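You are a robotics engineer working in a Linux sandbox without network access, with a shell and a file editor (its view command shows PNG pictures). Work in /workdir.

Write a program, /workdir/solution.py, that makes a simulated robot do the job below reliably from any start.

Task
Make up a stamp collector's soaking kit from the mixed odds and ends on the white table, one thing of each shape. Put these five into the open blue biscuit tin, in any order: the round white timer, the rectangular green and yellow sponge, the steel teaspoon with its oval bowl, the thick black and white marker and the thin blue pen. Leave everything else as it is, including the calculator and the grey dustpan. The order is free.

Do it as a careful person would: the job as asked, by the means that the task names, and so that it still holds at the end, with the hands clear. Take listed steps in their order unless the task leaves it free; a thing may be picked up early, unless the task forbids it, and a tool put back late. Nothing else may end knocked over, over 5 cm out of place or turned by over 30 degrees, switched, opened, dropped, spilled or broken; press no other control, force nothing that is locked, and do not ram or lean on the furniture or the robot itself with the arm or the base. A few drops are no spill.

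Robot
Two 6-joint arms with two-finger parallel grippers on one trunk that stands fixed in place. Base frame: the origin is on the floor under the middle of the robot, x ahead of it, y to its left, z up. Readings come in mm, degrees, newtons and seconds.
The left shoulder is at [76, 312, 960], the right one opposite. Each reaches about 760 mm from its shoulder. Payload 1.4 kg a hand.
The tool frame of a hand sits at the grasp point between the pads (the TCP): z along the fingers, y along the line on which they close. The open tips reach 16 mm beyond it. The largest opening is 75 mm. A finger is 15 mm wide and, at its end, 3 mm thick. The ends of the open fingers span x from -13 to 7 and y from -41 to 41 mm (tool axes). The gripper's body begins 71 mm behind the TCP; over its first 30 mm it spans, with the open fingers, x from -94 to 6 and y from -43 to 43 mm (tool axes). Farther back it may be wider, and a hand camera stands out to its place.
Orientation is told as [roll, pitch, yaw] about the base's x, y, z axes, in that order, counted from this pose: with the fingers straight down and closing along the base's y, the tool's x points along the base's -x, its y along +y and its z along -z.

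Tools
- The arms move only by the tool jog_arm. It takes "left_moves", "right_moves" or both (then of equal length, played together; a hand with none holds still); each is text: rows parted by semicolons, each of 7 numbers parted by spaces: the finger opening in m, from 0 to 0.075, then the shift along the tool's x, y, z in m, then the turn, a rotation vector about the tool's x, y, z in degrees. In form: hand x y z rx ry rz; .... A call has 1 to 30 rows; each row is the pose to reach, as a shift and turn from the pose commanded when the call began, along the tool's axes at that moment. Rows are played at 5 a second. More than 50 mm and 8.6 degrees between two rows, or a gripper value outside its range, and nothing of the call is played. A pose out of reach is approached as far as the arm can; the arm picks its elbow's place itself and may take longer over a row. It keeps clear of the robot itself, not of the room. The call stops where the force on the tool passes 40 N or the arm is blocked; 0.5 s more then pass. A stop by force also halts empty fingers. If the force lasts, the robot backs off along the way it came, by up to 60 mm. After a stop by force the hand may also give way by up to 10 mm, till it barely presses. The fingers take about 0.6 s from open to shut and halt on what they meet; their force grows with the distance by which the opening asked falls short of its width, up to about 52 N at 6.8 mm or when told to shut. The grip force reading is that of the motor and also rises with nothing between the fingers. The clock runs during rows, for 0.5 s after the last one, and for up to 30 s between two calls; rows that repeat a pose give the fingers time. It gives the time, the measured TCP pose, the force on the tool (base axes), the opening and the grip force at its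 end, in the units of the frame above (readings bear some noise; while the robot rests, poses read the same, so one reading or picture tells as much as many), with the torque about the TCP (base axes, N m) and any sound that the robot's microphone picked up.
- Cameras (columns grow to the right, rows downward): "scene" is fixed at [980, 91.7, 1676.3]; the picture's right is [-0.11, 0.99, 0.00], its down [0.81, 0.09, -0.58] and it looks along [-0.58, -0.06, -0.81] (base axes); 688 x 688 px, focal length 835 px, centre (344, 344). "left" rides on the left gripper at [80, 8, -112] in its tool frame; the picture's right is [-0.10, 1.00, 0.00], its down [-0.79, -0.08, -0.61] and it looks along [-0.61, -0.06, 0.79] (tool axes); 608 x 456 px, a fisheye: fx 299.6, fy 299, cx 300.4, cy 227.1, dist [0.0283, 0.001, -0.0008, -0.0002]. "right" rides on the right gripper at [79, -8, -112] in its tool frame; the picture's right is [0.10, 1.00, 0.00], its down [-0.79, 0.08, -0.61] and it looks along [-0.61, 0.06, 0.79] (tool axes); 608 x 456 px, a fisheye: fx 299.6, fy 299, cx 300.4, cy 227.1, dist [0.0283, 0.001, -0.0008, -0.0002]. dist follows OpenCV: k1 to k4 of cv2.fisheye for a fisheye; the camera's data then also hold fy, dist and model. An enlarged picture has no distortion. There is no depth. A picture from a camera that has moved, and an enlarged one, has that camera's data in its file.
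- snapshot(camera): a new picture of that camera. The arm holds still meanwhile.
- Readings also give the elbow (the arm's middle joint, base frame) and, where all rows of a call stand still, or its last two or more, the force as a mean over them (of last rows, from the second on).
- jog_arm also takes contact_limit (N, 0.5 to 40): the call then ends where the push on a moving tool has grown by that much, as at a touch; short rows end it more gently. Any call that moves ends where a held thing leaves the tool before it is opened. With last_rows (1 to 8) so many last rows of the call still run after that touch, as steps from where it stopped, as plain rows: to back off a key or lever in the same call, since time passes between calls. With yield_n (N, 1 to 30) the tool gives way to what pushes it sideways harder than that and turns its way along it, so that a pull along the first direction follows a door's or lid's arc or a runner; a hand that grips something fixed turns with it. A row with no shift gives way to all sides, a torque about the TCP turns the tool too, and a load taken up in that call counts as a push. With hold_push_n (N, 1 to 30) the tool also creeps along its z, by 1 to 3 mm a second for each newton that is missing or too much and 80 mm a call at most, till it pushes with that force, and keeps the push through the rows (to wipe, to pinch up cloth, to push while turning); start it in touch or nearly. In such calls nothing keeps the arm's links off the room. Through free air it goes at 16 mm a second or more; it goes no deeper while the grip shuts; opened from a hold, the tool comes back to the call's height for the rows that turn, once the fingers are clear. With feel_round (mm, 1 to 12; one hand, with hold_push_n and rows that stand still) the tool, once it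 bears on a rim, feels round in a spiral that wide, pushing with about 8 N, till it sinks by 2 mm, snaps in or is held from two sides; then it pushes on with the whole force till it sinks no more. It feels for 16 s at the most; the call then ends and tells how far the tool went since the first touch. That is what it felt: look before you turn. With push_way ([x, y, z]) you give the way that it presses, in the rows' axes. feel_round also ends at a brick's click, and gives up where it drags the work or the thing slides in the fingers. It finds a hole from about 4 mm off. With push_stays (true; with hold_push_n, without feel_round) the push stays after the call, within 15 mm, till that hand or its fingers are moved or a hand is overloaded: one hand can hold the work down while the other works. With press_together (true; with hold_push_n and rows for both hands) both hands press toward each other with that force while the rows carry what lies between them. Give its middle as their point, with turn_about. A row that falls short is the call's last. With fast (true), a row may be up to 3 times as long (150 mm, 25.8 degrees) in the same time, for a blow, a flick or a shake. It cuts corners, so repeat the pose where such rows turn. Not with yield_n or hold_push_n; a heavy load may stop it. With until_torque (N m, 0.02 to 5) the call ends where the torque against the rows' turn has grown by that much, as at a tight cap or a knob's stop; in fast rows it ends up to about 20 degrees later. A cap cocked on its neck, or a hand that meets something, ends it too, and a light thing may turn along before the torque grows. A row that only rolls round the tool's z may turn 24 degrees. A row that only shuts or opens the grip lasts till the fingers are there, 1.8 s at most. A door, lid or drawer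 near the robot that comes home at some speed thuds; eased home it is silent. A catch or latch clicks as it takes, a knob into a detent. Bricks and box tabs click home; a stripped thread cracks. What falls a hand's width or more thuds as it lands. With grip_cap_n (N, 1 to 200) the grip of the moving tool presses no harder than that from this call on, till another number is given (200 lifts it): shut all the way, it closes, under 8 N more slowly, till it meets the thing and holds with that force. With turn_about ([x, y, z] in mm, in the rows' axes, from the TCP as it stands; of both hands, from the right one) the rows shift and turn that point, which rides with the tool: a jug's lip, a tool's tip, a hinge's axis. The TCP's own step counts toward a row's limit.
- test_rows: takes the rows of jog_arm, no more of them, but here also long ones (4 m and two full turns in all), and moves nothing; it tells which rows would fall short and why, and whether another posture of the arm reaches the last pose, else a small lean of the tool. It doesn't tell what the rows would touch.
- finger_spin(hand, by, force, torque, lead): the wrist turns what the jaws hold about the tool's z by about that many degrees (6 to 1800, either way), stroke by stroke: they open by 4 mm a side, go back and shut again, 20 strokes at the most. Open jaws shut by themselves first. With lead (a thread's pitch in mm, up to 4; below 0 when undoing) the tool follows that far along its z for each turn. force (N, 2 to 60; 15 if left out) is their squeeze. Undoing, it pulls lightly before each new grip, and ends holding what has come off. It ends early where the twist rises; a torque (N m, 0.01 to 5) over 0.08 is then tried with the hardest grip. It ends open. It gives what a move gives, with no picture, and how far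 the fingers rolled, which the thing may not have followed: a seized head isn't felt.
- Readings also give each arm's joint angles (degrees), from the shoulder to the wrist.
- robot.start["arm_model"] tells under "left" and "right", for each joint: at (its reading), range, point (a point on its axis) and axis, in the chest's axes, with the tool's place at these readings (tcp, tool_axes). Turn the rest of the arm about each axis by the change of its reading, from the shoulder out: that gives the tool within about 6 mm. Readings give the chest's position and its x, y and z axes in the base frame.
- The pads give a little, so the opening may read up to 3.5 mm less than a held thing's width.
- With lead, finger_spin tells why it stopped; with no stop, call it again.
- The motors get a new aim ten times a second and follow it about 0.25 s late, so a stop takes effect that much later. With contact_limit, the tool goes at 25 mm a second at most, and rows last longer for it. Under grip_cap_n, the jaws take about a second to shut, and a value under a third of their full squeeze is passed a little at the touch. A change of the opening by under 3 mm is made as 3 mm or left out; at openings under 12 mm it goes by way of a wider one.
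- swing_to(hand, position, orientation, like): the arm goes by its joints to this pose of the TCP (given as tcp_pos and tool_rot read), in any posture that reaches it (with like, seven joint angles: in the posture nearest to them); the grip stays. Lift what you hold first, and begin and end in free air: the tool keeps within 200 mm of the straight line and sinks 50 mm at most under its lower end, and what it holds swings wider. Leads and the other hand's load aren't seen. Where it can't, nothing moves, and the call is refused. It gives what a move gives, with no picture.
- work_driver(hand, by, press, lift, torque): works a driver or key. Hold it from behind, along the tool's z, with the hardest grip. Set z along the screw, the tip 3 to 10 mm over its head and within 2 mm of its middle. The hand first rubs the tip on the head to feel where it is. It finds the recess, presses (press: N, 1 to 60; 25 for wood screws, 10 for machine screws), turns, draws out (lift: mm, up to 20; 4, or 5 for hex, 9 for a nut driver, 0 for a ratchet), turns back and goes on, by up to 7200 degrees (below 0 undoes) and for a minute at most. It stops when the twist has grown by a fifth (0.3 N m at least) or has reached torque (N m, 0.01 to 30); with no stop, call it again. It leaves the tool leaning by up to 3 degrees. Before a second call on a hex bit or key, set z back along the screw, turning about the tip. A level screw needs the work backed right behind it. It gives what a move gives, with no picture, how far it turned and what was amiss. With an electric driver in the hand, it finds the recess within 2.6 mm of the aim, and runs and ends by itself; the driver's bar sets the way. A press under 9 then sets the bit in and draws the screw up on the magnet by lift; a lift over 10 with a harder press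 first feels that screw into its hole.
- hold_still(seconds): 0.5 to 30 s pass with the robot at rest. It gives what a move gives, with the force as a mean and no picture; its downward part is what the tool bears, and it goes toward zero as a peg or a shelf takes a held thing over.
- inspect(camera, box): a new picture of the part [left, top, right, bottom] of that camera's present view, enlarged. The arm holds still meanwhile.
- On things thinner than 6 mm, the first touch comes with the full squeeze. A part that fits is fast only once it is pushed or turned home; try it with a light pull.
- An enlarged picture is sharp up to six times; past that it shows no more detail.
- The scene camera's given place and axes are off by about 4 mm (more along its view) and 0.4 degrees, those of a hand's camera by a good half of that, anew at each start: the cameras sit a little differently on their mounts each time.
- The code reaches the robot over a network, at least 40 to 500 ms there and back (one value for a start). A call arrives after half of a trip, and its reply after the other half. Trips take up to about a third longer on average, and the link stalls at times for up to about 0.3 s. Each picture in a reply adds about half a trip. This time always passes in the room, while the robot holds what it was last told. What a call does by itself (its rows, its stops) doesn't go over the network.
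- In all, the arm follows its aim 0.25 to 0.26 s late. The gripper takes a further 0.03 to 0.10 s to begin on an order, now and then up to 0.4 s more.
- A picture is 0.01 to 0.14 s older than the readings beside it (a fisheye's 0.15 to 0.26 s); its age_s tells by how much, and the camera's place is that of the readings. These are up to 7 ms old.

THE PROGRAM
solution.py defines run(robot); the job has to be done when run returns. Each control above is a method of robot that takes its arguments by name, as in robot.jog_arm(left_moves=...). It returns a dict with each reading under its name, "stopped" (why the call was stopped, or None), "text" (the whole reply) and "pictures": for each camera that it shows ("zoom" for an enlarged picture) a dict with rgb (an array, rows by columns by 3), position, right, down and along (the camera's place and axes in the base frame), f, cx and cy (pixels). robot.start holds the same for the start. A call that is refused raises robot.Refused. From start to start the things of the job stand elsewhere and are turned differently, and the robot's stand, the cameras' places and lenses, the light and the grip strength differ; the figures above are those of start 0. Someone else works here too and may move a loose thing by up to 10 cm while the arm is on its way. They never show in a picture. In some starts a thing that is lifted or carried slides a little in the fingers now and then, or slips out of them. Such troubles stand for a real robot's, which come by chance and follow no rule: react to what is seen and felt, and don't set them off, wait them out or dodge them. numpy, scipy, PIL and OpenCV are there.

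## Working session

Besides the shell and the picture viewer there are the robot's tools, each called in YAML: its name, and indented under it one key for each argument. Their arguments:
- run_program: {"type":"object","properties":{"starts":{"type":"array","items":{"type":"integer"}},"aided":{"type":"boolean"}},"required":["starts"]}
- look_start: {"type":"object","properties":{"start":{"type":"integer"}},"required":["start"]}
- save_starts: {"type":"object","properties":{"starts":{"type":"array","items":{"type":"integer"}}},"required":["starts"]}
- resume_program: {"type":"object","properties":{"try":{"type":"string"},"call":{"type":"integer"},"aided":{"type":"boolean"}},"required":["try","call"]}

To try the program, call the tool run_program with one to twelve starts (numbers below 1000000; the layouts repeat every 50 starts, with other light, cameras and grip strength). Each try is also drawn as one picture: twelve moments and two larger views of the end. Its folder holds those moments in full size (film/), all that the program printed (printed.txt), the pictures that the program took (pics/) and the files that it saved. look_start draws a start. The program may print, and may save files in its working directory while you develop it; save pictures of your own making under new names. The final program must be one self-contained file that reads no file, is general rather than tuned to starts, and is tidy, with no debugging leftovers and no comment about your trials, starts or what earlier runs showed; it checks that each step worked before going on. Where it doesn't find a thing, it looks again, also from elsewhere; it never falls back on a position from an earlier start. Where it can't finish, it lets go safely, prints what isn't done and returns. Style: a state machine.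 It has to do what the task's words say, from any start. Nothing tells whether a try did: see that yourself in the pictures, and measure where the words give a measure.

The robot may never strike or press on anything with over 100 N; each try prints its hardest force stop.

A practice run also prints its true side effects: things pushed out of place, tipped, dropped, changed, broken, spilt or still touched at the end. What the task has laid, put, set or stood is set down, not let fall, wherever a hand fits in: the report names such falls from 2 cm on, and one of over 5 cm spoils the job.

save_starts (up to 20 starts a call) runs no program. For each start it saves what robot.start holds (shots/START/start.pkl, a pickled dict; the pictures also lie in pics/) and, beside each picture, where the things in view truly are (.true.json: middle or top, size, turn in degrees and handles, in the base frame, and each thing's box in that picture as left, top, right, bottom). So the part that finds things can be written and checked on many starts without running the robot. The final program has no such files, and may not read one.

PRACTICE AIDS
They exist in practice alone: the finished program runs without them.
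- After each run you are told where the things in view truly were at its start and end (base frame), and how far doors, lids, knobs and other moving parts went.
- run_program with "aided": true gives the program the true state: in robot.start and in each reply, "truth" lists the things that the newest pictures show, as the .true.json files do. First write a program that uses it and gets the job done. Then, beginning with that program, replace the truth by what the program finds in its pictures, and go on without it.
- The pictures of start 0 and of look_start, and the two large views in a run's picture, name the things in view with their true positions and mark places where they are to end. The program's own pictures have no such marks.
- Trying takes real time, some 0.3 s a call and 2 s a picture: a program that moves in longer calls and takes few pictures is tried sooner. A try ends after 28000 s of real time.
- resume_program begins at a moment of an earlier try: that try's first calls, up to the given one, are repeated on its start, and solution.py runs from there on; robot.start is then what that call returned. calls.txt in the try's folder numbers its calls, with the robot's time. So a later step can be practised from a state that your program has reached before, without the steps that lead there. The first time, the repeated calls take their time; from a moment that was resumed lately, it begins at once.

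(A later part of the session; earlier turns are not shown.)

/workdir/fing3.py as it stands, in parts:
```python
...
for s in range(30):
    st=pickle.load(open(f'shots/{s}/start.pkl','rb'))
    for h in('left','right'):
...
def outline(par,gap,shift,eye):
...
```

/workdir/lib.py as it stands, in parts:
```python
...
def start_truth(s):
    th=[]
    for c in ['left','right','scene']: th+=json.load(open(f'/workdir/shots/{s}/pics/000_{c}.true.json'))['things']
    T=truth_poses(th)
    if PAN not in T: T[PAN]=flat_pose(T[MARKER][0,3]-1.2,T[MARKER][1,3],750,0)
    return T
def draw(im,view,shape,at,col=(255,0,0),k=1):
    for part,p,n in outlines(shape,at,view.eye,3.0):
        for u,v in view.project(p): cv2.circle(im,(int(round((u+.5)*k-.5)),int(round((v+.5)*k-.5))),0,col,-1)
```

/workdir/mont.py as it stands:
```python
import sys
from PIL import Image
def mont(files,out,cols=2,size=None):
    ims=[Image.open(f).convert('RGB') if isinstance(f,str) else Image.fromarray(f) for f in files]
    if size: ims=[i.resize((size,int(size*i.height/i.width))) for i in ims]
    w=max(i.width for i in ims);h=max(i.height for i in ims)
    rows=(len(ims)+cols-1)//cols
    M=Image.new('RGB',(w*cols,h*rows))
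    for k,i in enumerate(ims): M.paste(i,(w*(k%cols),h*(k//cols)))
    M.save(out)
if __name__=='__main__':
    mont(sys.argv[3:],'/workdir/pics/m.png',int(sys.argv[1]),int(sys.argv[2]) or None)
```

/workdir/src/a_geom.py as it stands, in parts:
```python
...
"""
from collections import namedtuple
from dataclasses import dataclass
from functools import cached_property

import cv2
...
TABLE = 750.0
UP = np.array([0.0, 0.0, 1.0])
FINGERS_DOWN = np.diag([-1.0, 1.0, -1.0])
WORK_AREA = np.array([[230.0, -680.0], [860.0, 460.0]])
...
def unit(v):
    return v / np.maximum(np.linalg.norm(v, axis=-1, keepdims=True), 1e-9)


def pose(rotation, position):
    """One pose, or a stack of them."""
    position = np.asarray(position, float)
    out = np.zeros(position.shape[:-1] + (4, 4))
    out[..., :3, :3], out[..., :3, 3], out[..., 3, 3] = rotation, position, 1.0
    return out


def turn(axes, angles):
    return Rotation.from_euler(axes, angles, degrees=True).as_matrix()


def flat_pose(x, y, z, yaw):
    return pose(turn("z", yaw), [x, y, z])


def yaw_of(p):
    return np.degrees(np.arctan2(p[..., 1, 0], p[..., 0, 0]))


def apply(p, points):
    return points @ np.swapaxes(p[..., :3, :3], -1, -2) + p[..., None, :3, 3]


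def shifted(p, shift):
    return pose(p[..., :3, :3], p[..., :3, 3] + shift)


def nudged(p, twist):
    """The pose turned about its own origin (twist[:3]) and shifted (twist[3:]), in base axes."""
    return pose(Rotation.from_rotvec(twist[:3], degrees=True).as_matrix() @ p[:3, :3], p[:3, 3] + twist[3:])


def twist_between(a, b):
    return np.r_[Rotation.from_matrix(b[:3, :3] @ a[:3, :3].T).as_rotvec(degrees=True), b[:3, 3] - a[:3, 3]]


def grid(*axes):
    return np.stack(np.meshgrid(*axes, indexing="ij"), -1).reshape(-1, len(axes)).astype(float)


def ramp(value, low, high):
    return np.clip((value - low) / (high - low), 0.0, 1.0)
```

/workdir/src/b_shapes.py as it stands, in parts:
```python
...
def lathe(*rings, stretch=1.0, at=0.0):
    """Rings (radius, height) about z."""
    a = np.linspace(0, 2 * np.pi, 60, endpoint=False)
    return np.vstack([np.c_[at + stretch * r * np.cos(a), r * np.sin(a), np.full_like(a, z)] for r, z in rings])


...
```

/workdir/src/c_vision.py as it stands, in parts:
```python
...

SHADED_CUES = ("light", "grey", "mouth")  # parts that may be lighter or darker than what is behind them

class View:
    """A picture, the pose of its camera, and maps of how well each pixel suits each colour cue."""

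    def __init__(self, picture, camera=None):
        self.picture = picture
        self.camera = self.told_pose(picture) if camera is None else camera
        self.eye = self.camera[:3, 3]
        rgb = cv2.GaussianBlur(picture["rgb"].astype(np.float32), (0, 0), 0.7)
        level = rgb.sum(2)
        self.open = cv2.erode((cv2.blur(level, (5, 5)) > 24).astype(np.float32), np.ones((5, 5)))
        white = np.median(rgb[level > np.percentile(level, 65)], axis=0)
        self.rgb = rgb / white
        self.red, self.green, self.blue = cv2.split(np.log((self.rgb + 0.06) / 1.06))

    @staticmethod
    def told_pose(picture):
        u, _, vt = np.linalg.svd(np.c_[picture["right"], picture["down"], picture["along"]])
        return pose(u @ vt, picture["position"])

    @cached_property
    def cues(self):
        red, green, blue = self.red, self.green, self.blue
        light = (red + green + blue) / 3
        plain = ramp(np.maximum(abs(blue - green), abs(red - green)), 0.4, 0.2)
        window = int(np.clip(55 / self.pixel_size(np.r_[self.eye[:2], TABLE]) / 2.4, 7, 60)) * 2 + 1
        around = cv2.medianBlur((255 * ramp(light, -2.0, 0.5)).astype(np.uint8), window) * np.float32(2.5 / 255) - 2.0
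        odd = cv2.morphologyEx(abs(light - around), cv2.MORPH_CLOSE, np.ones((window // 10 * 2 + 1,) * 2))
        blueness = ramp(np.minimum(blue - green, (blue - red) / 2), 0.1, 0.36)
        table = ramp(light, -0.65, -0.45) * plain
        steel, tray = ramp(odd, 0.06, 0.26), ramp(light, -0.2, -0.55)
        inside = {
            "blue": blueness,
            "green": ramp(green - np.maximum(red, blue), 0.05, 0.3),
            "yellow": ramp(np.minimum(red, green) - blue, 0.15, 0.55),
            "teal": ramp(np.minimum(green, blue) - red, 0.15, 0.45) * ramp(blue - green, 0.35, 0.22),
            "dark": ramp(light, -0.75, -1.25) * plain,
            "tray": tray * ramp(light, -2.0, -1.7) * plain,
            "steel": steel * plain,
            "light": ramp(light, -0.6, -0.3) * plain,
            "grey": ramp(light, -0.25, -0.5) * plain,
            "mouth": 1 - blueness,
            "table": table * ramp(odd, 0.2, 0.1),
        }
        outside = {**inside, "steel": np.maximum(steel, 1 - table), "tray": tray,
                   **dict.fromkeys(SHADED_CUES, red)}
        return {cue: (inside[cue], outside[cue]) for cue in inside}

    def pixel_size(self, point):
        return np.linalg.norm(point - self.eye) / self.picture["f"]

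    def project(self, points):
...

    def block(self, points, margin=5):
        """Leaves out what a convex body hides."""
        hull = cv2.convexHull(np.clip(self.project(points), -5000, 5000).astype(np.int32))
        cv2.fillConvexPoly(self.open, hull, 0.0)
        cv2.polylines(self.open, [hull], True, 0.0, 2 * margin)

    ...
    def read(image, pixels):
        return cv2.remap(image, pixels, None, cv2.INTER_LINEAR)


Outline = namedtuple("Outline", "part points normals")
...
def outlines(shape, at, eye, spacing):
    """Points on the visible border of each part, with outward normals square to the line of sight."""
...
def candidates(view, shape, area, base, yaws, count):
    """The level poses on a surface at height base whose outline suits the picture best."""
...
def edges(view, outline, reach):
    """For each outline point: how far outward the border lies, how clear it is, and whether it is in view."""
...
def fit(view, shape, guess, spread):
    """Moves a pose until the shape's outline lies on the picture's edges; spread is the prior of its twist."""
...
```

View /workdir/pics/m.png

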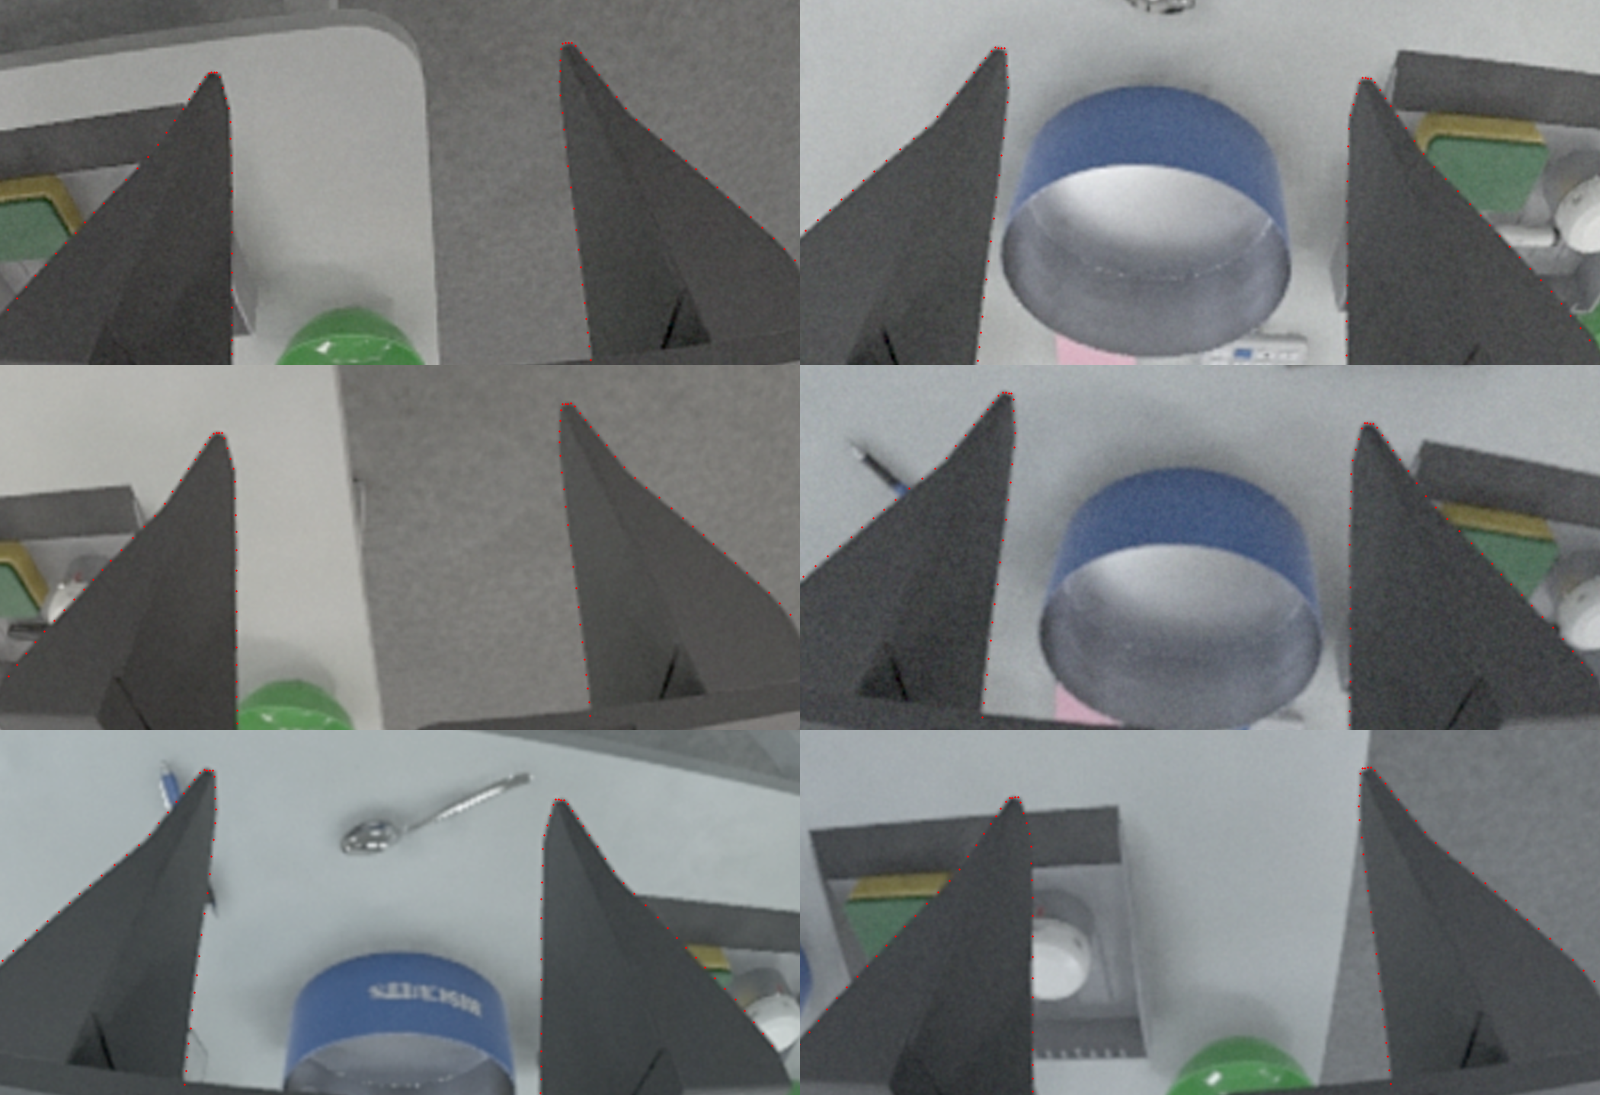

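```bash
cd /workdir && python3 - <<'EOF'
from lib import *
j=json.load(open('shots/0/pics/000_scene.true.json'))
print({k:v for k,v in j.items() if k!='things'})
for t in j['things']:
    if 'goal' in t['name'] or 'tin' in t['name'] or 'dial' in t['name'] or 'timer' in t['name']: print(t)
print([t['name'] for t in j['things']])
o=[]
for s in range(30):
    T=start_truth(s);r=lambda sh,y:np.hypot(T[sh][0,3]-60,T[sh][1,3]-y) if sh in T else 0
    o.append([s,r(TIN,-300),r(TIN,300),r(TIMER,300),r(SPONGE,300),r(MARKER,300),r(PEN,-300),r(SPOON,-300),r(SPOON,300),T[TIN][0,3],T[TIN][1,3],T[PAN][0,3],T[PAN][1,3]])
o=np.array(o);print('s tinR tinL timerL spongeL markL penR spoonR spoonL tinxy panxy');print(o[np.argsort(o[:,1])].astype(int))
st=pickle.load(open('shots/0/start.pkl','rb'));print(st['arm_model']['right']);print(st['arm_model']['left']);print([k for k in st])
EOF
```

```text
{'time_s': 0.0}
{'name': 'kitchen timer', 'centre': [510.0, 280.0, 771.0], 'size': [62.0, 62.0, 34.0], 'yaw': -90.0, 'tilt': 0, 'foot_top_z': [754.0, 789.0], 'box': [518, 468, 573, 510]}
{'name': 'biscuit tin', 'top': [603.0, -73.0, 754.0], 'size': [143.0, 143.0], 'yaw': -7.0}
{'name': 'dial', 'centre': [510.0, 280.0, 802.0], 'moves': 'turns', 'axis': [-0.01, 0.0, -1.0], 'pivot': [510.0, 280.0, 793.0], 'now': 0.0, 'shut_open': [0.0, 355.0], 'box': [523, 444, 579, 499]}
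{'name': 'biscuit tin', 'centre': [603.0, -73.0, 792.0], 'size': [196.0, 196.0, 85.0], 'yaw': -7.0, 'tilt': 0, 'foot_top_z': [750.0, 835.0], 'box': [143, 423, 325, 615]}
['kitchen timer', 'biscuit tin', 'sponge', 'marker pen', 'teaspoon', 'pen', 'dial', 'biscuit tin']
s tinR tinL timerL spongeL markL penR spoonR spoonL tinxy panxy
[[  11  471  722  456  479  532  428  466  517  529 -249  560  120]
 [  12  500  630  493  512  568  398  338  617  528 -123  600  125]
 [  18  506  658  411  439  489  285  367  486  543 -147  514  120]
 [  21  513  663  445  468  522  431  355  580  550 -147  550  123]
 [  26  522  685  489  510  565  322  330  537  564 -164  595  120]
 [   4  530  684  479  500  555  343  347  606  571 -156  584  120]
 [  16  540  680  478  499  554  486  401  460  577 -142  583  120]
 [  28  542  642  481  491  552  331  343  486  564  -99  596  170]
 [  15  543  719  467  489  543  421  385  513  591 -186  572  120]
 [  29  544  698  512  531  587  415  358  673  586 -160  618  120]
 [  22  548  676  492  510  567  486  365  565  582 -130  600  130]
 [  25  555  661  503  512  575  407  330  550  581 -108  619  170]
 [   2  556  668  495  505  567  353  330  528  585 -114  611  170]
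 [   3  558  690  479  489  550  398  389  493  594 -137  594  170]
 [  24  560  701  494  513  569  387  348  636  600 -148  600  122]
 [   6  569  683  491  512  567  403  319  615  600 -119  597  120]
 [   8  569  717  560  576  635  390  431  619  612 -158  668  120]
 [  10  576  716  511  530  586  373  438  440  617 -150  617  120]
 [  17  581  676  491  500  562  454  367  601  606 -100  606  170]
 [  27  586  662  465  476  537  323  429  538  603  -79  580  170]
 [   0  588  658  450  450  517  338  452  482  603  -73  570  220]
 [   1  593  695  539  552  612  576  401  567  622 -109  650  139]
 [  23  599  745  549  571  626  424  396  668  644 -164  650   94]
 [  19  603  717  562  578  637  490  365  640  638 -125  670  120]
 [   7  609  740  542  559  617  574  433  611  650 -148  650  122]
 [  14  611  721  541  557  615  551  407  695  645 -122  650  127]
 [  13  630  744  530  548  605  500  368  622  667 -131  637  120]
 [   9  640  727  552  559  622  468  513  588  668 -100  668  170]
 [   5  646  755  542  557  616  488  466  544  683 -128  650  126]
 [  20  678  754  562  568  632  460  455  571  705  -91  678  170]]
{'at': [41.78, 13.1, 0.0, 79.3, 87.36, 89.45, 41.75], 'range': [[-148.0, 173.0], [-88.0, 118.0], [0.0, 0.0], [2.0, 175.0], [-88.0, 88.0], [2.0, 178.0], [-118.0, 118.0]], 'point': [[60.0, -300.0, -40.9], [74.9, -286.7, 0.0], [74.9, -286.7, 0.0], [119.5, -246.8, 257.1], [303.9, -82.0, 306.8], [333.6, -55.5, 233.0], [304.1, -81.5, 197.5]], 'axis': [[0.0, 0.0, 1.0], [-0.6662, 0.7458, 0.0], [0.0, 0.0, 0.0], [-0.6662, 0.7458, 0.0], [-0.6662, 0.7458, 0.0], [-0.7458, -0.6662, -0.0041], [-0.0033, 0.0099, -0.9999]], 'slides': [False, False, False, False, False, False, False], 'tcp': [259.6, -80.2, 66.7], 'tool_axes': [[-1.0, -0.0006, 0.0033], [-0.0005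, 1.0, 0.0099], [-0.0033, 0.0099, -0.9999]]}
{'at': [-38.26, 5.15, 0.0, 89.15, 85.28, 90.66, -37.84], 'range': [[-148.0, 173.0], [-88.0, 118.0], [0.0, 0.0], [2.0, 175.0], [-88.0, 88.0], [2.0, 178.0], [-118.0, 118.0]], 'point': [[60.0, 300.0, -40.9], [75.7, 312.4, 0.0], [75.7, 312.4, 0.0], [94.3, 327.0, 262.9], [289.7, 481.1, 304.4], [321.1, 505.9, 230.7], [290.0, 481.9, 195.1]], 'axis': [[0.0, 0.0, -1.0], [-0.6192, 0.7852, 0.0], [0.0, 0.0, 0.0], [-0.6192, 0.7852, 0.0], [-0.6192, 0.7852, 0.0], [0.7852, 0.6192, 0.0073], [0.0014, -0.0136, 0.9999]], 'slides': [False, False, False, False, False, False, False], 'tcp': [245.9, 483.4, 64.2], 'tool_axes': [[-1.0, -0.0073, 0.0013], [-0.0073, 0.9999, 0.0136], [-0.0014, 0.0136, -0.9999]]}
['stopped', 'text', 'time_s', 'left_tcp_pos', 'left_tool_rot', 'left_force', 'left_wrist_torque', 'left_finger_gap', 'left_finger_force', 'left_joint angles', 'left_elbow', 'right_tcp_pos', 'right_tool_rot', 'right_force', 'right_wrist_torque', 'right_finger_gap', 'right_finger_force', 'right_joint angles', 'right_elbow', 'chest position', 'chest axes', 'pictures', 'arm_model']
```

```bash
cd /workdir && python3 - <<'EOF'
import re
p='src/a_geom.py';s=open(p).read()
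s=s.replace('''from collections import namedtuple
from dataclasses import dataclass
from functools import cached_property
''','''from collections import Counter, namedtuple
from copy import copy
from dataclasses import dataclass
''')
s=s.replace('''def flat_pose(x, y, z, yaw):
    return pose(turn("z", yaw), [x, y, z])
''','''def flat_pose(x, y, z, yaw):
    return pose(turn("z", yaw), np.stack(np.broadcast_arrays(x, y, z), -1))


def inverse(p):
    back = np.swapaxes(p[..., :3, :3], -1, -2)
    return pose(back, -(back @ p[..., :3, 3:])[..., 0])
''')
s=s.replace('''    return pose(Rotation.from_rotvec(twist[:3], degrees=True).as_matrix() @ p[:3, :3], p[:3, 3] + twist[3:])
''','''    rotation = Rotation.from_rotvec(twist[..., :3], degrees=True).as_matrix()
    return pose(rotation @ p[..., :3, :3], p[..., :3, 3] + twist[..., 3:])
''')
s=s.replace('''def ramp(value''','''def wire(corners, spacing):
    """Points along a chain of corners."""
    run = np.r_[0, np.cumsum(np.linalg.norm(np.diff(corners, axis=0), axis=1))]
    along = np.linspace(0, run[-1], int(run[-1] / spacing) + 2)
    return np.stack([np.interp(along, run, column) for column in np.transpose(corners)], 1)


def wrapped(angle, period=360.0):
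    return (angle + period / 2) % period - period / 2


def ramp(value''')
open(p,'w').write(s)

p='src/c_vision.py';s=open(p).read()
s=s.replace('''SHADED_CUES = ("light", "grey", "mouth")''','''SHADED_CUES = ("light", "grey", "mouth", "finger")''')
a=s.index('    def __init__');b=s.index('        red, green, blue = self.red')
s=s[:a]+'''    def __init__(self, picture):
        self.picture = picture
        u, _, vt = np.linalg.svd(np.c_[picture["right"], picture["down"], picture["along"]])
        self.camera = pose(u @ vt, picture["position"])
        rgb = cv2.GaussianBlur(picture["rgb"].astype(np.float32), (0, 0), 0.7)
        level = rgb.sum(2)
        self.open = cv2.erode((cv2.blur(level, (5, 5)) > 24).astype(np.float32), np.ones((5, 5)))
        self.rgb = rgb / np.median(rgb[level > np.percentile(level, 65)], axis=0)
        self.cues = self.colour_cues()

    @property
    def eye(self):
        return self.camera[:3, 3]

    def seen_from(self, camera):
        """The same picture for another camera pose, with a mask of its own."""
        other = copy(self)
        other.camera, other.open = camera, self.open.copy()
        return other

    def colour_cues(self):
        """For each cue, the maps that tell the inside of a part from what lies around it."""
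        red, green, blue = cv2.split(np.log((self.rgb + 0.06) / 1.06))
'''+s[b:].split('\n',1)[1]
s=s.replace('''            "mouth": 1 - blueness,
''','''            "mouth": 1 - blueness,
            "finger": ramp(light, -0.7, -1.2),
''')
a=s.index('    def block');b=s.index('    @staticmethod\n    def read')
s=s[:a]+'''    def cover(self, points, margin):
        """The pixels that a convex body takes up."""
        hull = cv2.convexHull(np.clip(self.project(points), -5000, 5000).astype(np.int32))
        mask = cv2.fillConvexPoly(np.zeros_like(self.open), hull, 1.0)
        return cv2.polylines(mask, [hull], True, 1.0, 2 * margin)

    def block(self, points, margin=3):
        self.open *= 1 - self.cover(points, margin)

'''+s[b:]
open(p,'w').write(s)
EOF
cat > src/d_body.py <<'EOF'
# ---------------------------------------------------------------- the hand's form, in tool axes

# Cuts through a finger from its tip to its root: z, the x of its slanted edge, its thickness.
FINGER = np.array([(15.6, -5.3, 2.9), (4, -16.2, 4.9), (-12, -26.8, 7.9), (-25, -35.2, 13.5),
                   (-35, -41.3, 17.6), (-45, -62, 21.9), (-55, -96, 25), (-68, -96, 25)])
FINGER_BACK = 6.1
FULL_OPENING = 75.0
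PAD = np.array([0.0, 0.0, 8.0])
WRIST = np.array([[-44.0, 0.0, -166.5]])
HOUSING = grid((-94, 7), (-43, 43), (-84, -62))
MOTOR = grid((-72, -16), (-30, 30), (-190, -84))


def finger_edge(gap, side, slanted, outer):
    """One of the four long edges of a finger, from its tip to its root."""
    z, edge, thickness = FINGER.T
    return np.c_[np.where(slanted, edge, FINGER_BACK), side * (gap / 2 + outer * thickness), z]


def finger_edges(gap, side):
    return np.array([finger_edge(gap, side, slanted, outer) for slanted in (0, 1) for outer in (0, 1)])


def fingertips(gap):
    return np.vstack([finger_edges(gap, side)[:, 0] for side in (-1, 1)])


def hand_bodies(gap):
    """The convex parts of a hand that its own camera sees."""
    pieces = [finger_edges(gap, side)[:, i:i + 2].reshape(-1, 3) for side in (-1, 1) for i in range(len(FINGER) - 1)]
    return pieces + [HOUSING, MOTOR, grid((-96, 7), (-gap / 2 - 25, gap / 2 + 25), (-68, -60))]


def hand_points(gap):
    """Points on the edges by which a hand could touch something."""
    fingers = [wire(edge, 6.0) for side in (-1, 1) for edge in finger_edges(gap, side)]
    rims = [wire(np.array([(-94, -43, z), (7, -43, z), (7, 43, z), (-94, 43, z), (-94, -43, z)]), 9.0) for z in (-62, -84)]
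    stalk = grid(range(-16, 75, 9), (-14, 14), (-113,))
    camera = grid((70, 80, 90, 101), (-23, 0, 23), (-135, -120, -104))
    return np.vstack(fingers + rims + [stalk, camera, MOTOR, lathe((70, 0))[::4] + WRIST])


def finger_offset(view, gap):
    """How far the fingers lie from where a view in tool axes expects them."""
    points, normals = [], []
    for side in (-1, 1):
        corners = np.vstack([finger_edge(gap, side, 0, 1)[6::-1], finger_edge(gap, side, 0, 0)[:1],
                             finger_edge(gap, side, 1, 0)[:5]])
        steps = np.repeat(np.diff(corners, axis=0), 4, axis=0)
        points.append(np.repeat(corners[:-1], 4, axis=0) + steps * (np.arange(len(steps))[:, None] % 4 + 0.5) / 4)
        normals.append(side * unit(np.cross(points[-1] - view.eye, steps)))
    points, normals, offset = np.vstack(points), np.vstack(normals), np.zeros(3)
    for reach in (7.0, 6.0, 4.0, 3.0, 2.0, 1.5):
        gaps, strength, seen = edges(view, Outline(Part(None, "finger", 1.0), points + offset, normals), reach)
        weights = ramp(strength, 0.3, 0.6) * seen / (1 + (3 * gaps / reach) ** 2)
        offset += np.linalg.solve(normals.T * weights @ normals + 0.06 * np.eye(3), normals.T * weights @ gaps - 0.06 * offset)
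    return offset


# ---------------------------------------------------------------- the arms' reach

SHOULDERS = {"left": np.array([60.0, 300.0, 960.0]), "right": np.array([60.0, -300.0, 960.0])}
SHOULDER_OFFSET, UPPER_ARM, FOREARM, WRIST_LINK = 20.0, 264.0, 252.0, 73.7


def bearing(side, point):
    return np.degrees(np.arctan2(point[..., 1] - SHOULDERS[side][1], point[..., 0] - SHOULDERS[side][0]))


def posture(side, tool):
    """The wrist's bearing, distance and height from the shoulder, then the hand's tilt, side lean and roll."""
    wrist = apply(tool, WRIST)[..., 0, :]
    azimuth, offset = bearing(side, wrist), wrist - SHOULDERS[side]
    angles = Rotation.from_matrix(turn("z", -azimuth) @ tool[..., :3, :3] @ FINGERS_DOWN).as_euler("YXZ", degrees=True)
    place = np.stack([azimuth, np.hypot(offset[..., 0], offset[..., 1]), offset[..., 2]], -1)
    return np.concatenate([place, angles * [-1, 1, 1]], -1)


def tool_in(side, postures):
    azimuth, distance, height = np.moveaxis(postures[..., :3], -1, 0)
    around = turn("z", azimuth)
    rotation = around @ turn("YXZ", postures[..., 3:] * [-1, 1, 1]) @ FINGERS_DOWN
    wrist = SHOULDERS[side] + distance[..., None] * around[..., 0] + height[..., None] * UP
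    return pose(rotation, wrist - rotation @ WRIST[0])


def slack(side, tool):
    """Roughly how many mm a pose lies inside the arm's reach and joint ranges."""
    _, distance, height, tilt, lean, roll = np.moveaxis(posture(side, tool), -1, 0)
    out = distance - SHOULDER_OFFSET - WRIST_LINK * np.sin(np.radians(tilt))
    up = height + WRIST_LINK * np.cos(np.radians(tilt))
    span = np.hypot(out, up)
    bend = np.arccos(np.clip((FOREARM ** 2 + span ** 2 - UPPER_ARM ** 2) / (2 * FOREARM * span), -1, 1))
    wrist_angle = 76 + np.degrees(np.arctan2(up, out) - bend) - tilt
    return np.min([UPPER_ARM + FOREARM - 4 - span, out - 150,
                   3 * (87 - wrist_angle), 3 * (80 - abs(lean)), 3 * (116 - abs(roll))], axis=0)
EOF
cat > src/e_world.py <<'EOF'
# ---------------------------------------------------------------- keeping track of the table

KIT = (PEN, SPOON, SPONGE, MARKER, TIMER)
SHAPES = (TIN, SPONGE, TIMER, MARKER, PEN, PAN, FUNNEL, SPOON)  # the surest landmarks first
TIN_RADIUS, TIN_FLOOR, PAN_FLOOR = 95.0, 4.0, 3.5
MAP_CELL = 4.0

# Standard deviations of twists (three angles, three shifts).
ERROR_AT_START = {"left": (4, 4, 2, 6, 6, 6), "right": (4, 4, 2, 6, 6, 6), "scene": (0.4, 0.4, 0.4, 5, 5, 7)}
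ERROR_PER_MOVE = np.array([0.5, 0.5, 0.5, 2.0, 2.0, 2.0])
SIGHTING_NOISE = np.array([0.4, 0.4, 0.4, 0.6, 0.6, 0.8])
NEWLY_FOUND = np.array([1.0, 1.0, 30, 40, 40, 1.2])
JUST_LAID = np.array([3.0, 3.0, 8, 8, 8, 2.5])


def body(shape, at):
    return apply(at, np.vstack([part.points for part in shape.parts]))


def spin_range(shape, middle=0.0, reach=180.0):
    """The turns about z at which a shape is looked for."""
    if not shape.period:
        return [middle]
    reach = min(reach, shape.period / 2)
    return middle + np.arange(-np.floor(reach / 6), np.floor(reach / 6) + 1) * 6


class World:
    """A Kalman filter over the things' poses and the errors of the arms' readings and of the scene camera.

    An arm's error is a twist of its hand, in axes that turn with the arm.
    """

    def __init__(self):
        self.at = {}
        self.error = {camera: np.zeros(6) for camera in ERROR_AT_START}
        self.slot = {key: slice(6 * i, 6 * i + 6) for i, key in enumerate((*SHAPES, *self.error))}
        self.covariance = np.zeros((6 * len(self.slot),) * 2)
        for camera, spread in ERROR_AT_START.items():
            self.loosen(camera, spread)
        self.map_size = np.ceil((WORK_AREA[1] - WORK_AREA[0]) / MAP_CELL).astype(int)
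        self.bare = np.zeros(self.map_size, bool)

    def loosen(self, key, spread):
        self.covariance[self.slot[key], self.slot[key]] += np.diag(np.square(spread))

    def put(self, shape, at, spread):
        self.at[shape] = at
        self.covariance[self.slot[shape], :] = self.covariance[:, self.slot[shape]] = 0.0
        self.loosen(shape, spread)

    def in_tin(self, point):
        return TIN in self.at and np.linalg.norm(point[:2] - self.at[TIN][:2, 3]) < TIN_RADIUS

    def packed(self, shape):
        return shape in KIT and shape in self.at and self.in_tin(self.at[shape][:3, 3])

    def floor(self, point):
        """The height of what a thing of the kit would lie on at a point."""
        if self.in_tin(point):
            return TABLE + TIN_FLOOR
        if PAN in self.at:
            x, y, _ = apply(inverse(self.at[PAN]), point[None])[0]
            if -153 < x < 62 and abs(y) < 122:
                return TABLE + PAN_FLOOR * ramp(x, -153, -125)
        return TABLE

    # -- readings and true poses

    @staticmethod
    def error_axes(camera, told):
        if camera == "scene":
            return np.eye(6)
        return np.kron(np.eye(2), turn("z", bearing(camera, apply(told, WRIST)[..., 0, :])))

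    def corrected(self, camera, told):
        """The true pose of a hand or of the scene camera."""
        return nudged(told, self.error_axes(camera, told) @ self.error[camera])

    def as_read(self, side, tool):
        """The reading at which a hand truly has a pose."""
        told = tool
        for _ in range(2):
            told = nudged(tool, -self.error_axes(side, told) @ self.error[side])
        return told

    def slack(self, side, tool):
        return slack(side, self.as_read(side, tool))

    # -- the filter

    def sensitivity(self, shot, shape):
        """How the state moves the pose at which a thing appears in a shot."""
        carried = np.eye(6)
        carried[3:, :3] = np.radians(np.cross(np.eye(3), self.at[shape][:3, 3] - shot.told[:3, 3]).T)
        rows = np.zeros((6, len(self.covariance)))
        rows[:, self.slot[shape]] = np.eye(6)
        rows[:, self.slot[shot.camera]] = -carried @ self.error_axes(shot.camera, shot.told)
        return rows

    def absorb(self, shot, shape, sighting, gate=np.inf):
        """Updates the state by a sighting, unless it is too unlikely."""
        q, rows = np.linalg.qr(sighting.rows)
        surprise = q.T @ sighting.gaps - rows @ twist_between(sighting.pose, self.at[shape])
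        model = rows @ self.sensitivity(shot, shape)
        expected = model @ self.covariance @ model.T + rows * SIGHTING_NOISE ** 2 @ rows.T + np.eye(len(rows))
        if surprise @ np.linalg.solve(expected, surprise) > gate:
            return False
        gain = np.linalg.solve(expected, model @ self.covariance).T
        step = gain @ surprise
        self.covariance -= gain @ expected @ gain.T
        for key in self.at:
            self.at[key] = nudged(self.at[key], step[self.slot[key]])
        for key in self.error:
            self.error[key] += step[self.slot[key]]
        return True

    def relocate(self, shot, shape, sighting):
        """Starts afresh with a thing that is new or has been moved; what is in the tin goes with the tin."""
        position = sighting.pose[:3, 3]
        if shape is TIN and TIN in self.at:
            shift = (position - self.at[TIN][:3, 3]) * [1, 1, 0]
            for thing in [thing for thing in KIT if self.packed(thing)]:
                self.put(thing, shifted(self.at[thing], shift), JUST_LAID)
        height = self.floor(position) if shape in KIT else TABLE
        self.put(shape, flat_pose(*position[:2], height, yaw_of(sighting.pose)), NEWLY_FOUND)
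        self.absorb(shot, shape, sighting)

    # -- finding things in a shot

    def view_of(self, shot):
        return shot.view.seen_from(self.corrected(shot.camera, shot.told) @ shot.mount)

    def track(self, shot, shape):
        """Looks for a thing where it should be. Tells whether it is there, or None if that is out of view."""
        view, at = self.view_of(shot), self.at[shape]
        distance = np.linalg.norm(at[:3, 3] - view.eye)
        if self.packed(shape):
            view.open *= view.cover(apply(self.at[TIN], TIN.parts[0].points), 1)
        for other in (TIN, TIMER, SPONGE):
            if other in self.at and other is not shape and not (other is TIN and self.packed(shape)):
                if np.linalg.norm(self.at[other][:3, 3] - view.eye) < distance and not (shape is TIN and self.packed(other)):
                    view.block(body(other, self.at[other]), 2)
        border = np.vstack([outline.points for outline in outlines(shape, at, view.eye, 6.0)])
        if view.read(view.open, view.project(border)[None]).mean() < 0.35 or view.pixel_size(at[:3, 3]) > 2.2:
            return None
        model = self.sensitivity(shot, shape)
        spread = np.sqrt(np.diag(model @ self.covariance @ model.T)) + SIGHTING_NOISE
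        reach = 3 * spread[3:5].max() + 8
        guesses = [at] + candidates(view, shape, at[:2, 3] + [[-reach], [reach]], at[2, 3],
                                    spin_range(shape, yaw_of(at), 3 * spread[2]), 2)
        sightings = [fit(view, shape, guess, 2 * spread) for guess in guesses]
        best = max(sightings, key=lambda s: s.match * min(s.shown, 0.7))
        return best.match > 0.8 * shape.sure and best.shown > 0.3 and self.absorb(shot, shape, best, gate=35.0)

    def search(self, shot, shape, area):
        """Looks for a thing all over an area, and tells whether it was found."""
        view = self.view_of(shot)
        for other, at in self.at.items():
            if other is not shape and other is not PAN and shape is not PAN and not (shape is TIN and other in KIT):
                view.block(body(other, at), 1)
        sightings = []
        for guess in candidates(view, shape, area, TABLE, spin_range(shape), 5):
            rise = self.floor(guess[:3, 3]) - TABLE if shape in KIT else 0.0
            sighting = fit(view, shape, shifted(guess, rise * UP), (2, 2, 20, 20, 20, 2))
            if sighting.match > shape.sure and sighting.shown > 0.5 and view.pixel_size(guess[:3, 3]) < 2.0:
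                sightings.append(sighting)
        if sightings:
            self.relocate(shot, shape, max(sightings, key=lambda s: s.match * min(s.shown, 0.7)))
        return bool(sightings)

    def observe(self, shot, wanted=()):
        """Updates the known things by a shot and looks further for the wanted ones. Gives those it has seen."""
        seen = {shape for shape in SHAPES if shape in self.at and self.track(shot, shape)}
        for shape in SHAPES:
            if shape in wanted and shape not in seen:
                area = self.at[shape][:2, 3] + [[-130], [130]] if shape in self.at else WORK_AREA
                if self.search(shot, shape, area):
                    seen.add(shape)
        if len(seen) >= 2:
            self.note_bare_table(self.view_of(shot))
        return seen

    def note_bare_table(self, view):
        spots = WORK_AREA[0] + MAP_CELL * grid(*map(range, self.map_size))
        points = np.c_[spots, np.full(len(spots), TABLE)].reshape(*self.map_size, 3)
        near = np.linalg.norm(points - view.eye, axis=2) < min(2.0 * view.picture["f"], 2.5 * (view.eye[2] - TABLE))
        self.bare |= near & (view.read(view.cues["table"][0] * view.open, view.project(points)) > 0.7)


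# A picture with the told pose of what carries its camera, and the camera's pose on that.
Shot = namedtuple("Shot", "camera view told mount")


def scene_shot(picture):
    view = View(picture)
    return Shot("scene", view, view.camera, np.eye(4))
EOF
cat >> lib.py <<'EOF'

def read_pose(reply, side):
    return pose(turn("xyz", reply[f"{side}_tool_rot"]) @ FINGERS_DOWN, reply[f"{side}_tcp_pos"])
def hand_shot0(st,h,pic=None,off=None):
    v=View(pic or st['pictures'][h]);rd=read_pose(st,h);m=inverse(rd)@v.camera;g=st[h+'_finger_gap']
    if off is None: off=finger_offset(v.seen_from(m),g)
    m=shifted(m,-off);v=v.seen_from(m)
    for b in hand_bodies(g): v.block(b)
    return Shot(h,v,rd,m)
EOF
cat > test_world.py <<'EOF'
from lib import *
ims=[]
for s in map(int,sys.argv[1:]):
    st=pickle.load(open(f'shots/{s}/start.pkl','rb'));T=start_truth(s);w=World();t0=time.time()
    a=w.observe(scene_shot(st['pictures']['scene']),SHAPES);o=f'{s:2d} '+''.join(x.name[0] if x in a else '-' for x in SHAPES)
    for h in('right','left'):
        a=w.observe(hand_shot0(st,h),[x for x in SHAPES if x not in w.at]);o+=' '+''.join(x.name[0] if x in a else '-' for x in SHAPES)
    o+=' err '+' '.join('%3.0f'%np.linalg.norm(w.at[x][:2,3]-T[x][:2,3]) if x in w.at and x in T else '  -' for x in SHAPES)
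    print(o,w.error['right'],w.error['left'],'%.1fs'%(time.time()-t0),flush=True)
    im=np.dstack([w.bare*200]*3).astype('u1')
    for x,p in T.items():
        for u in (body(x,p)[:,:2]-WORK_AREA[0])/MAP_CELL: cv2.circle(im,(int(u[1]),int(u[0])),0,(255,0,0))
    cv2.putText(im,str(s),(2,12),0,.4,(0,255,0));cv2.imwrite(f'/tmp/bare{s:02d}.png',im[...,::-1])
EOF
(python3 test_world.py $(seq 0 14) > /tmp/a.txt 2>&1 & python3 test_world.py $(seq 15 29) > /tmp/b.txt 2>&1; wait); cat /tmp/a.txt /tmp/b.txt; python3 mont.py 5 0 /tmp/bare*.png
```

```text
 0 bstmpdjt bst-p--t -s---d-- err   2   3   3   2   2   3   -   3 [-3.7  2.7 -0.7  0.9 -6.6 -2.3] [ 0.7 -2.3 -1.3  1.4  3.8 -1. ] 5.6s
 1 bstmpdj- b------t -s------ err   4   7   6   5   2   7   -   3 [ 0.5  1.5 -0.2 -2.1  0.5  2.5] [ 1.3 -0.5  1.   0.4  2.4 -1.6] 6.0s
 2 bstmpd-- b---p--t -------- err   8   7  10  10   6  36   -   4 [ 1.5  1.8  1.3 -0.8 -3.3  0.4] [0. 0. 0. 0. 0. 0.] 6.4s
 3 bstmpdjt bst-p--t -s------ err   4   6   6   5   5   4   -   4 [ 1.2 -0.4 -0.5  2.2  2.5  1.3] [ 1.5 -3.3 -1.1 -0.8  3.8 -0.8] 5.6s
 4 bstmpdj- bst-p--t -s------ err   1   1   1   1   1   5   -   1 [-0.9  0.6 -1.   2.9  1.  -1.5] [ 1.9  2.4 -1.3 -1.9  0.6 -0.6] 6.2s
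 5 bstmpdj- b-t-p--t -------- err   5   4   5   5   4   8   -   8 [-1.5 -0.6 -0.9  2.  -2.1 -0.5] [0. 0. 0. 0. 0. 0.] 6.1s
 6 bstmp-j- b---p--t -st----- err   8  10   9   9   8   -   -   7 [-0.7 -0.5  1.2  0.7  0.7  0.7] [-1.8  1.4  2.5  0.1 -1.  -1.8] 7.4s
 7 bstmpdj- b-t-pd-t -s------ err   7   8   6   7   7   6   -   6 [-1.  -2.7 -0.5  3.3 -0.5  1.4] [-1.4  0.   1.1  0.2 -1.1 -0.5] 5.9s
 8 bstmpdjt b---p--t -------- err   5   6   6   5   6   7   -   5 [-3.7  1.1  6.4 -2.1  1.4  1.2] [0. 0. 0. 0. 0. 0.] 5.0s
 9 bstmp-jt b---p--- -s------ err   5   6   5   5   6   -   - 285 [-2.6  2.2 -0.1 -0.9 -2.2  0.9] [-1.2 -3.6  1.3  1.3  0.7  0. ] 6.4s
10 bstmp-j- b-t-p--- -s------ err   2   2   2   2   5   -   -   - [ 2.3  3.6 -2.1 -1.1 -2.3  0.7] [-1.9 -0.2  0.2  0.7 -0.3 -0.4] 7.9s
11 bstmpdjt bst-pd-- -st--d-- err   4   5   5   4   3   8   - 380 [-1.3 -2.6  1.9  1.5  0.3 -2.5] [-1.4  1.6 -0.2  2.1 -4.5 -2.8] 5.2s
12 bstmpdj- bst-pd-t -s------ err   4   3   3   3   4   2   -   4 [-2.  -1.6 -1.2  3.5  1.4 -0.8] [ 0.2  1.1 -0.3 -0.3 -2.  -0.9] 5.8s
13 bstmpdj- b-t-pd-t -st--d-- err   5   7   6   6   5   7   -   6 [-1.1 -0.8 -0.5 -0.1 -1.5  1.9] [-3.1  2.5  6.   1.5 -4.2 -4.3] 5.9s
14 bstmpdj- b-t----- -s------ err   4   3   3   3   4   2   -   - [-1.5  1.7  1.9  1.8 -0.4  0.9] [ 1.9 -0.7  0.6  0.6  0.8 -0.3] 6.5s
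15 bstmpdj- bstmpd-t -st--d-t err   3   4   4   4   3   4   -   4 [-0.6 -3.4 -1.7  3.   1.9 -0.2] [ 2.4  2.9 -6.1  0.1 -0.3  3.6] 6.6s
16 bstmpdj- bst----t -st--d-t err   2   2   2   2   3   3   -   4 [-2.5  3.8  2.4  1.4  1.   1.6] [-1.7  0.8  0.1  1.2  0.  -0.2] 6.3s
17 bstmpdj- bst-pd-t -------- err   4   4   4   4   4   4   3   5 [-2.9  0.5  2.   3.4  2.5  0.7] [0. 0. 0. 0. 0. 0.] 5.9s
18 bstmpdj- bst-pd-t -stm-d-- err   1   1   0   1   1   1   -   2 [ -2.8   6.   -0.3  -0.9 -10.9  -4.5] [ 2.1 -3.5 -0.9  1.8  4.7 -2.3] 6.2s
19 bstmpdj- b------t -------- err   3   3   4   3   3   0   -   1 [ 0.3  2.3 -2.4 -3.  -2.7  2.6] [0. 0. 0. 0. 0. 0.] 6.4s
20 bstmpdjt -------t -------- err   5   4   4   4   4   6   -   8 [-5.  -0.7  3.4  3.5 -1.5  1.7] [0. 0. 0. 0. 0. 0.] 5.3s
21 bstmpdj- bstmpd-t -s------ err   5   5   7   7   3   6   5   3 [-2.6  2.9  0.9  5.9 -3.6  0.5] [-0.8  3.9 -1.6 -0.3 -5.5  0.4] 5.9s
22 bstmpdjt b-t-pd-- -st----- err   2   1   0   0   2   2   -   5 [-0.8 -2.   0.7  2.2  1.4  0.6] [-1.  -3.2 -0.2  1.2  3.3  0. ] 5.1s
23 bstmpd-- b-t-p--t --t----- err   4   6   5   5   3   3   -   4 [-1.5 -2.1 -0.   0.5  0.3 -0.7] [-1.5 -0.2 -2.5 -1.3 -3.7  0.8] 6.6s
24 bstmpdj- bst-p--t -st--d-- err   2   2   2   2   1   3   -   1 [-1.1  2.6 -2.4  0.8 -2.7 -1. ] [-2.4  1.7  0.8  2.6 -1.6  0.4] 5.9s
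25 bstmpdj- bst-p--t -s------ err   2   2   2   2   2   2   2   1 [-1.2 -0.4  2.5  2.3  0.9 -1.2] [ 0.9 -2.4 -1.6 -0.5  1.1 -0.2] 5.9s
26 bstmpd-- bst-p--t -s------ err   6   5   6   6   5  13   -   6 [-0.3  4.4  1.1  3.3  0.1 -0.5] [ 1.9  4.7 -4.1 -4.2  0.7 -1.6] 6.1s
27 bstmpd-- b-t-p--- -s------ err   2   5   3   3   2   2   -   - [-1.  -0.1  1.1  0.1  2.2 -0.8] [-0.2  1.8 -0.4 -0.2 -1.7 -0.5] 6.8s
28 bstmpdj- bstmpd-t -s------ err   5   6   5   5   5   6   8   5 [-0.4 -1.1 -2.3 -1.3  1.9  0.5] [-0.9  0.8  2.2  1.5  0.7 -1.9] 5.7s
29 bstmpdj- bst-p--t -st--d-- err   6   7   6   7   7   6   -   7 [-0.5  3.7 -1.1 -5.1 -2.6 -0.4] [-0.3  1.2  1.1  0.4  1.9  0. ] 5.6s
```

```bash
cd /workdir && ls src && wc -l src/*.py && ls -la pics/m.png
```

```text
a_geom.py
b_shapes.py
c_vision.py
d_body.py
e_world.py
   86 src/a_geom.py
   62 src/b_shapes.py
  219 src/c_vision.py
   96 src/d_body.py
  197 src/e_world.py
  660 total
-rw-r--r-- 1 agent agent 87715 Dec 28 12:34 pics/m.png
```

View /workdir/pics/m.png

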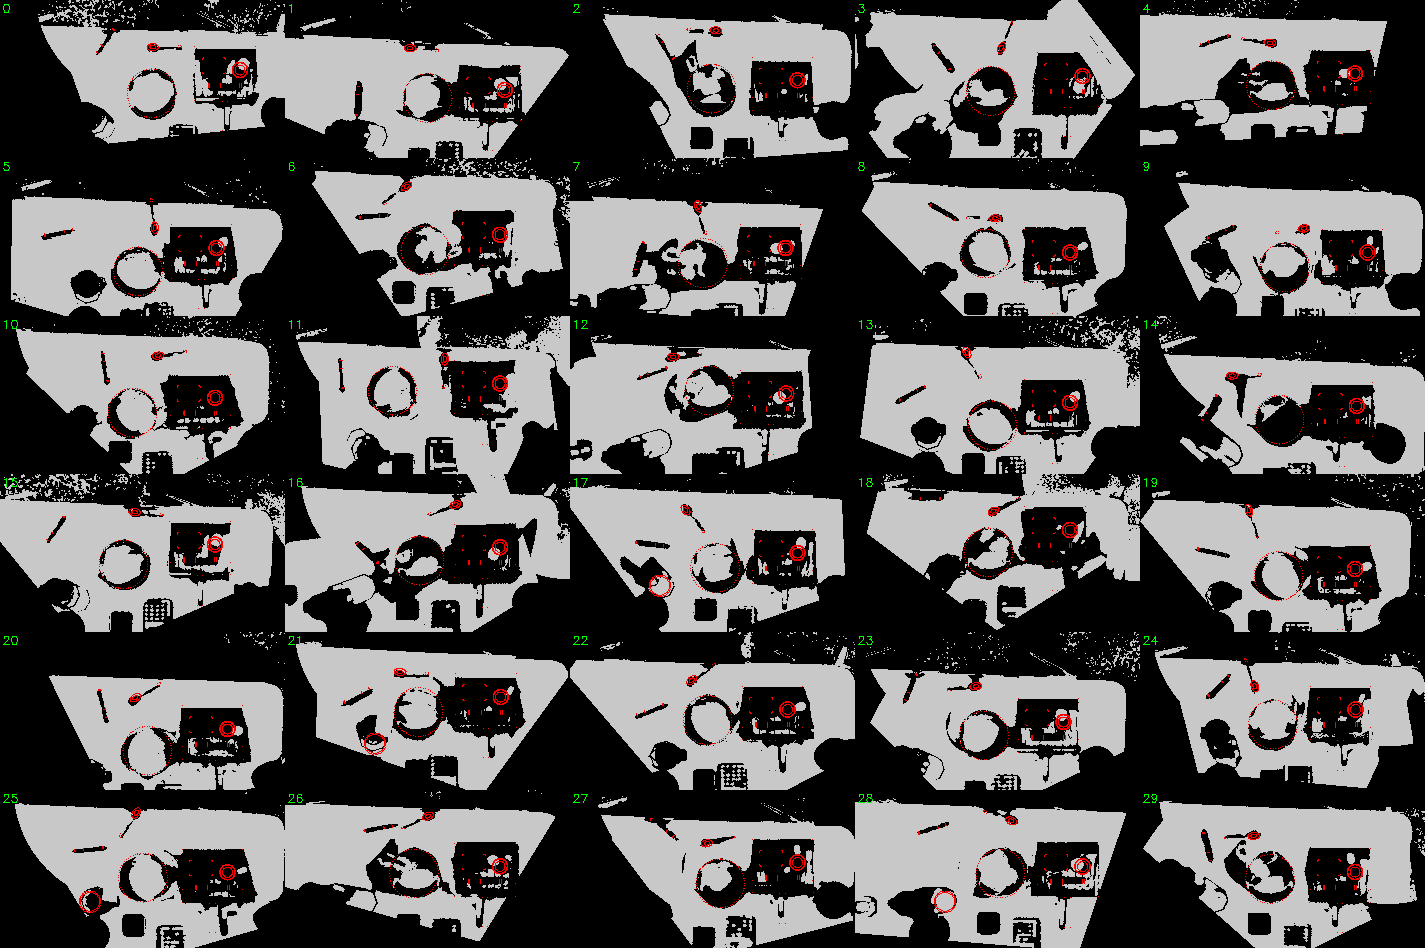

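```bash
cd /workdir && cat > v1.py <<'EOF'
from lib import *
from mont import mont
ims=[]
for s in (2,6,9,10,14,11,18,27):
    st=pickle.load(open(f'shots/{s}/start.pkl','rb'));T=start_truth(s)
    v=View(st['pictures']['scene'])
    f=fit(v,PAN,T[PAN],[1,1,5,10,10,1]);k=2
    im=cv2.resize(v.picture['rgb'],None,fx=k,fy=k,interpolation=cv2.INTER_CUBIC);draw(im,v,PAN,f.pose,k=k)
    c=(v.project(T[PAN][:3,3]+[-20,0,0])*k).astype(int);im=np.pad(im,((300,300),(300,300),(0,0)))
    ims.append(im[c[1]+60:c[1]+540,c[0]+70:c[0]+530]);print(s,f.match,f.shown)
mont(ims,'pics/m.png',4,400)
EOF
python3 v1.py
```

```text
2 0.5435419604778418 1.0
6 0.44276961257206443 0.917098445595855
9 0.5007992588756661 1.0
10 0.4437891378016589 0.9948979591836735
14 0.43469383547694807 1.0
11 0.6365075595350281 1.0
18 0.44855694578823974 0.921875
27 0.49621675522043895 1.0
```

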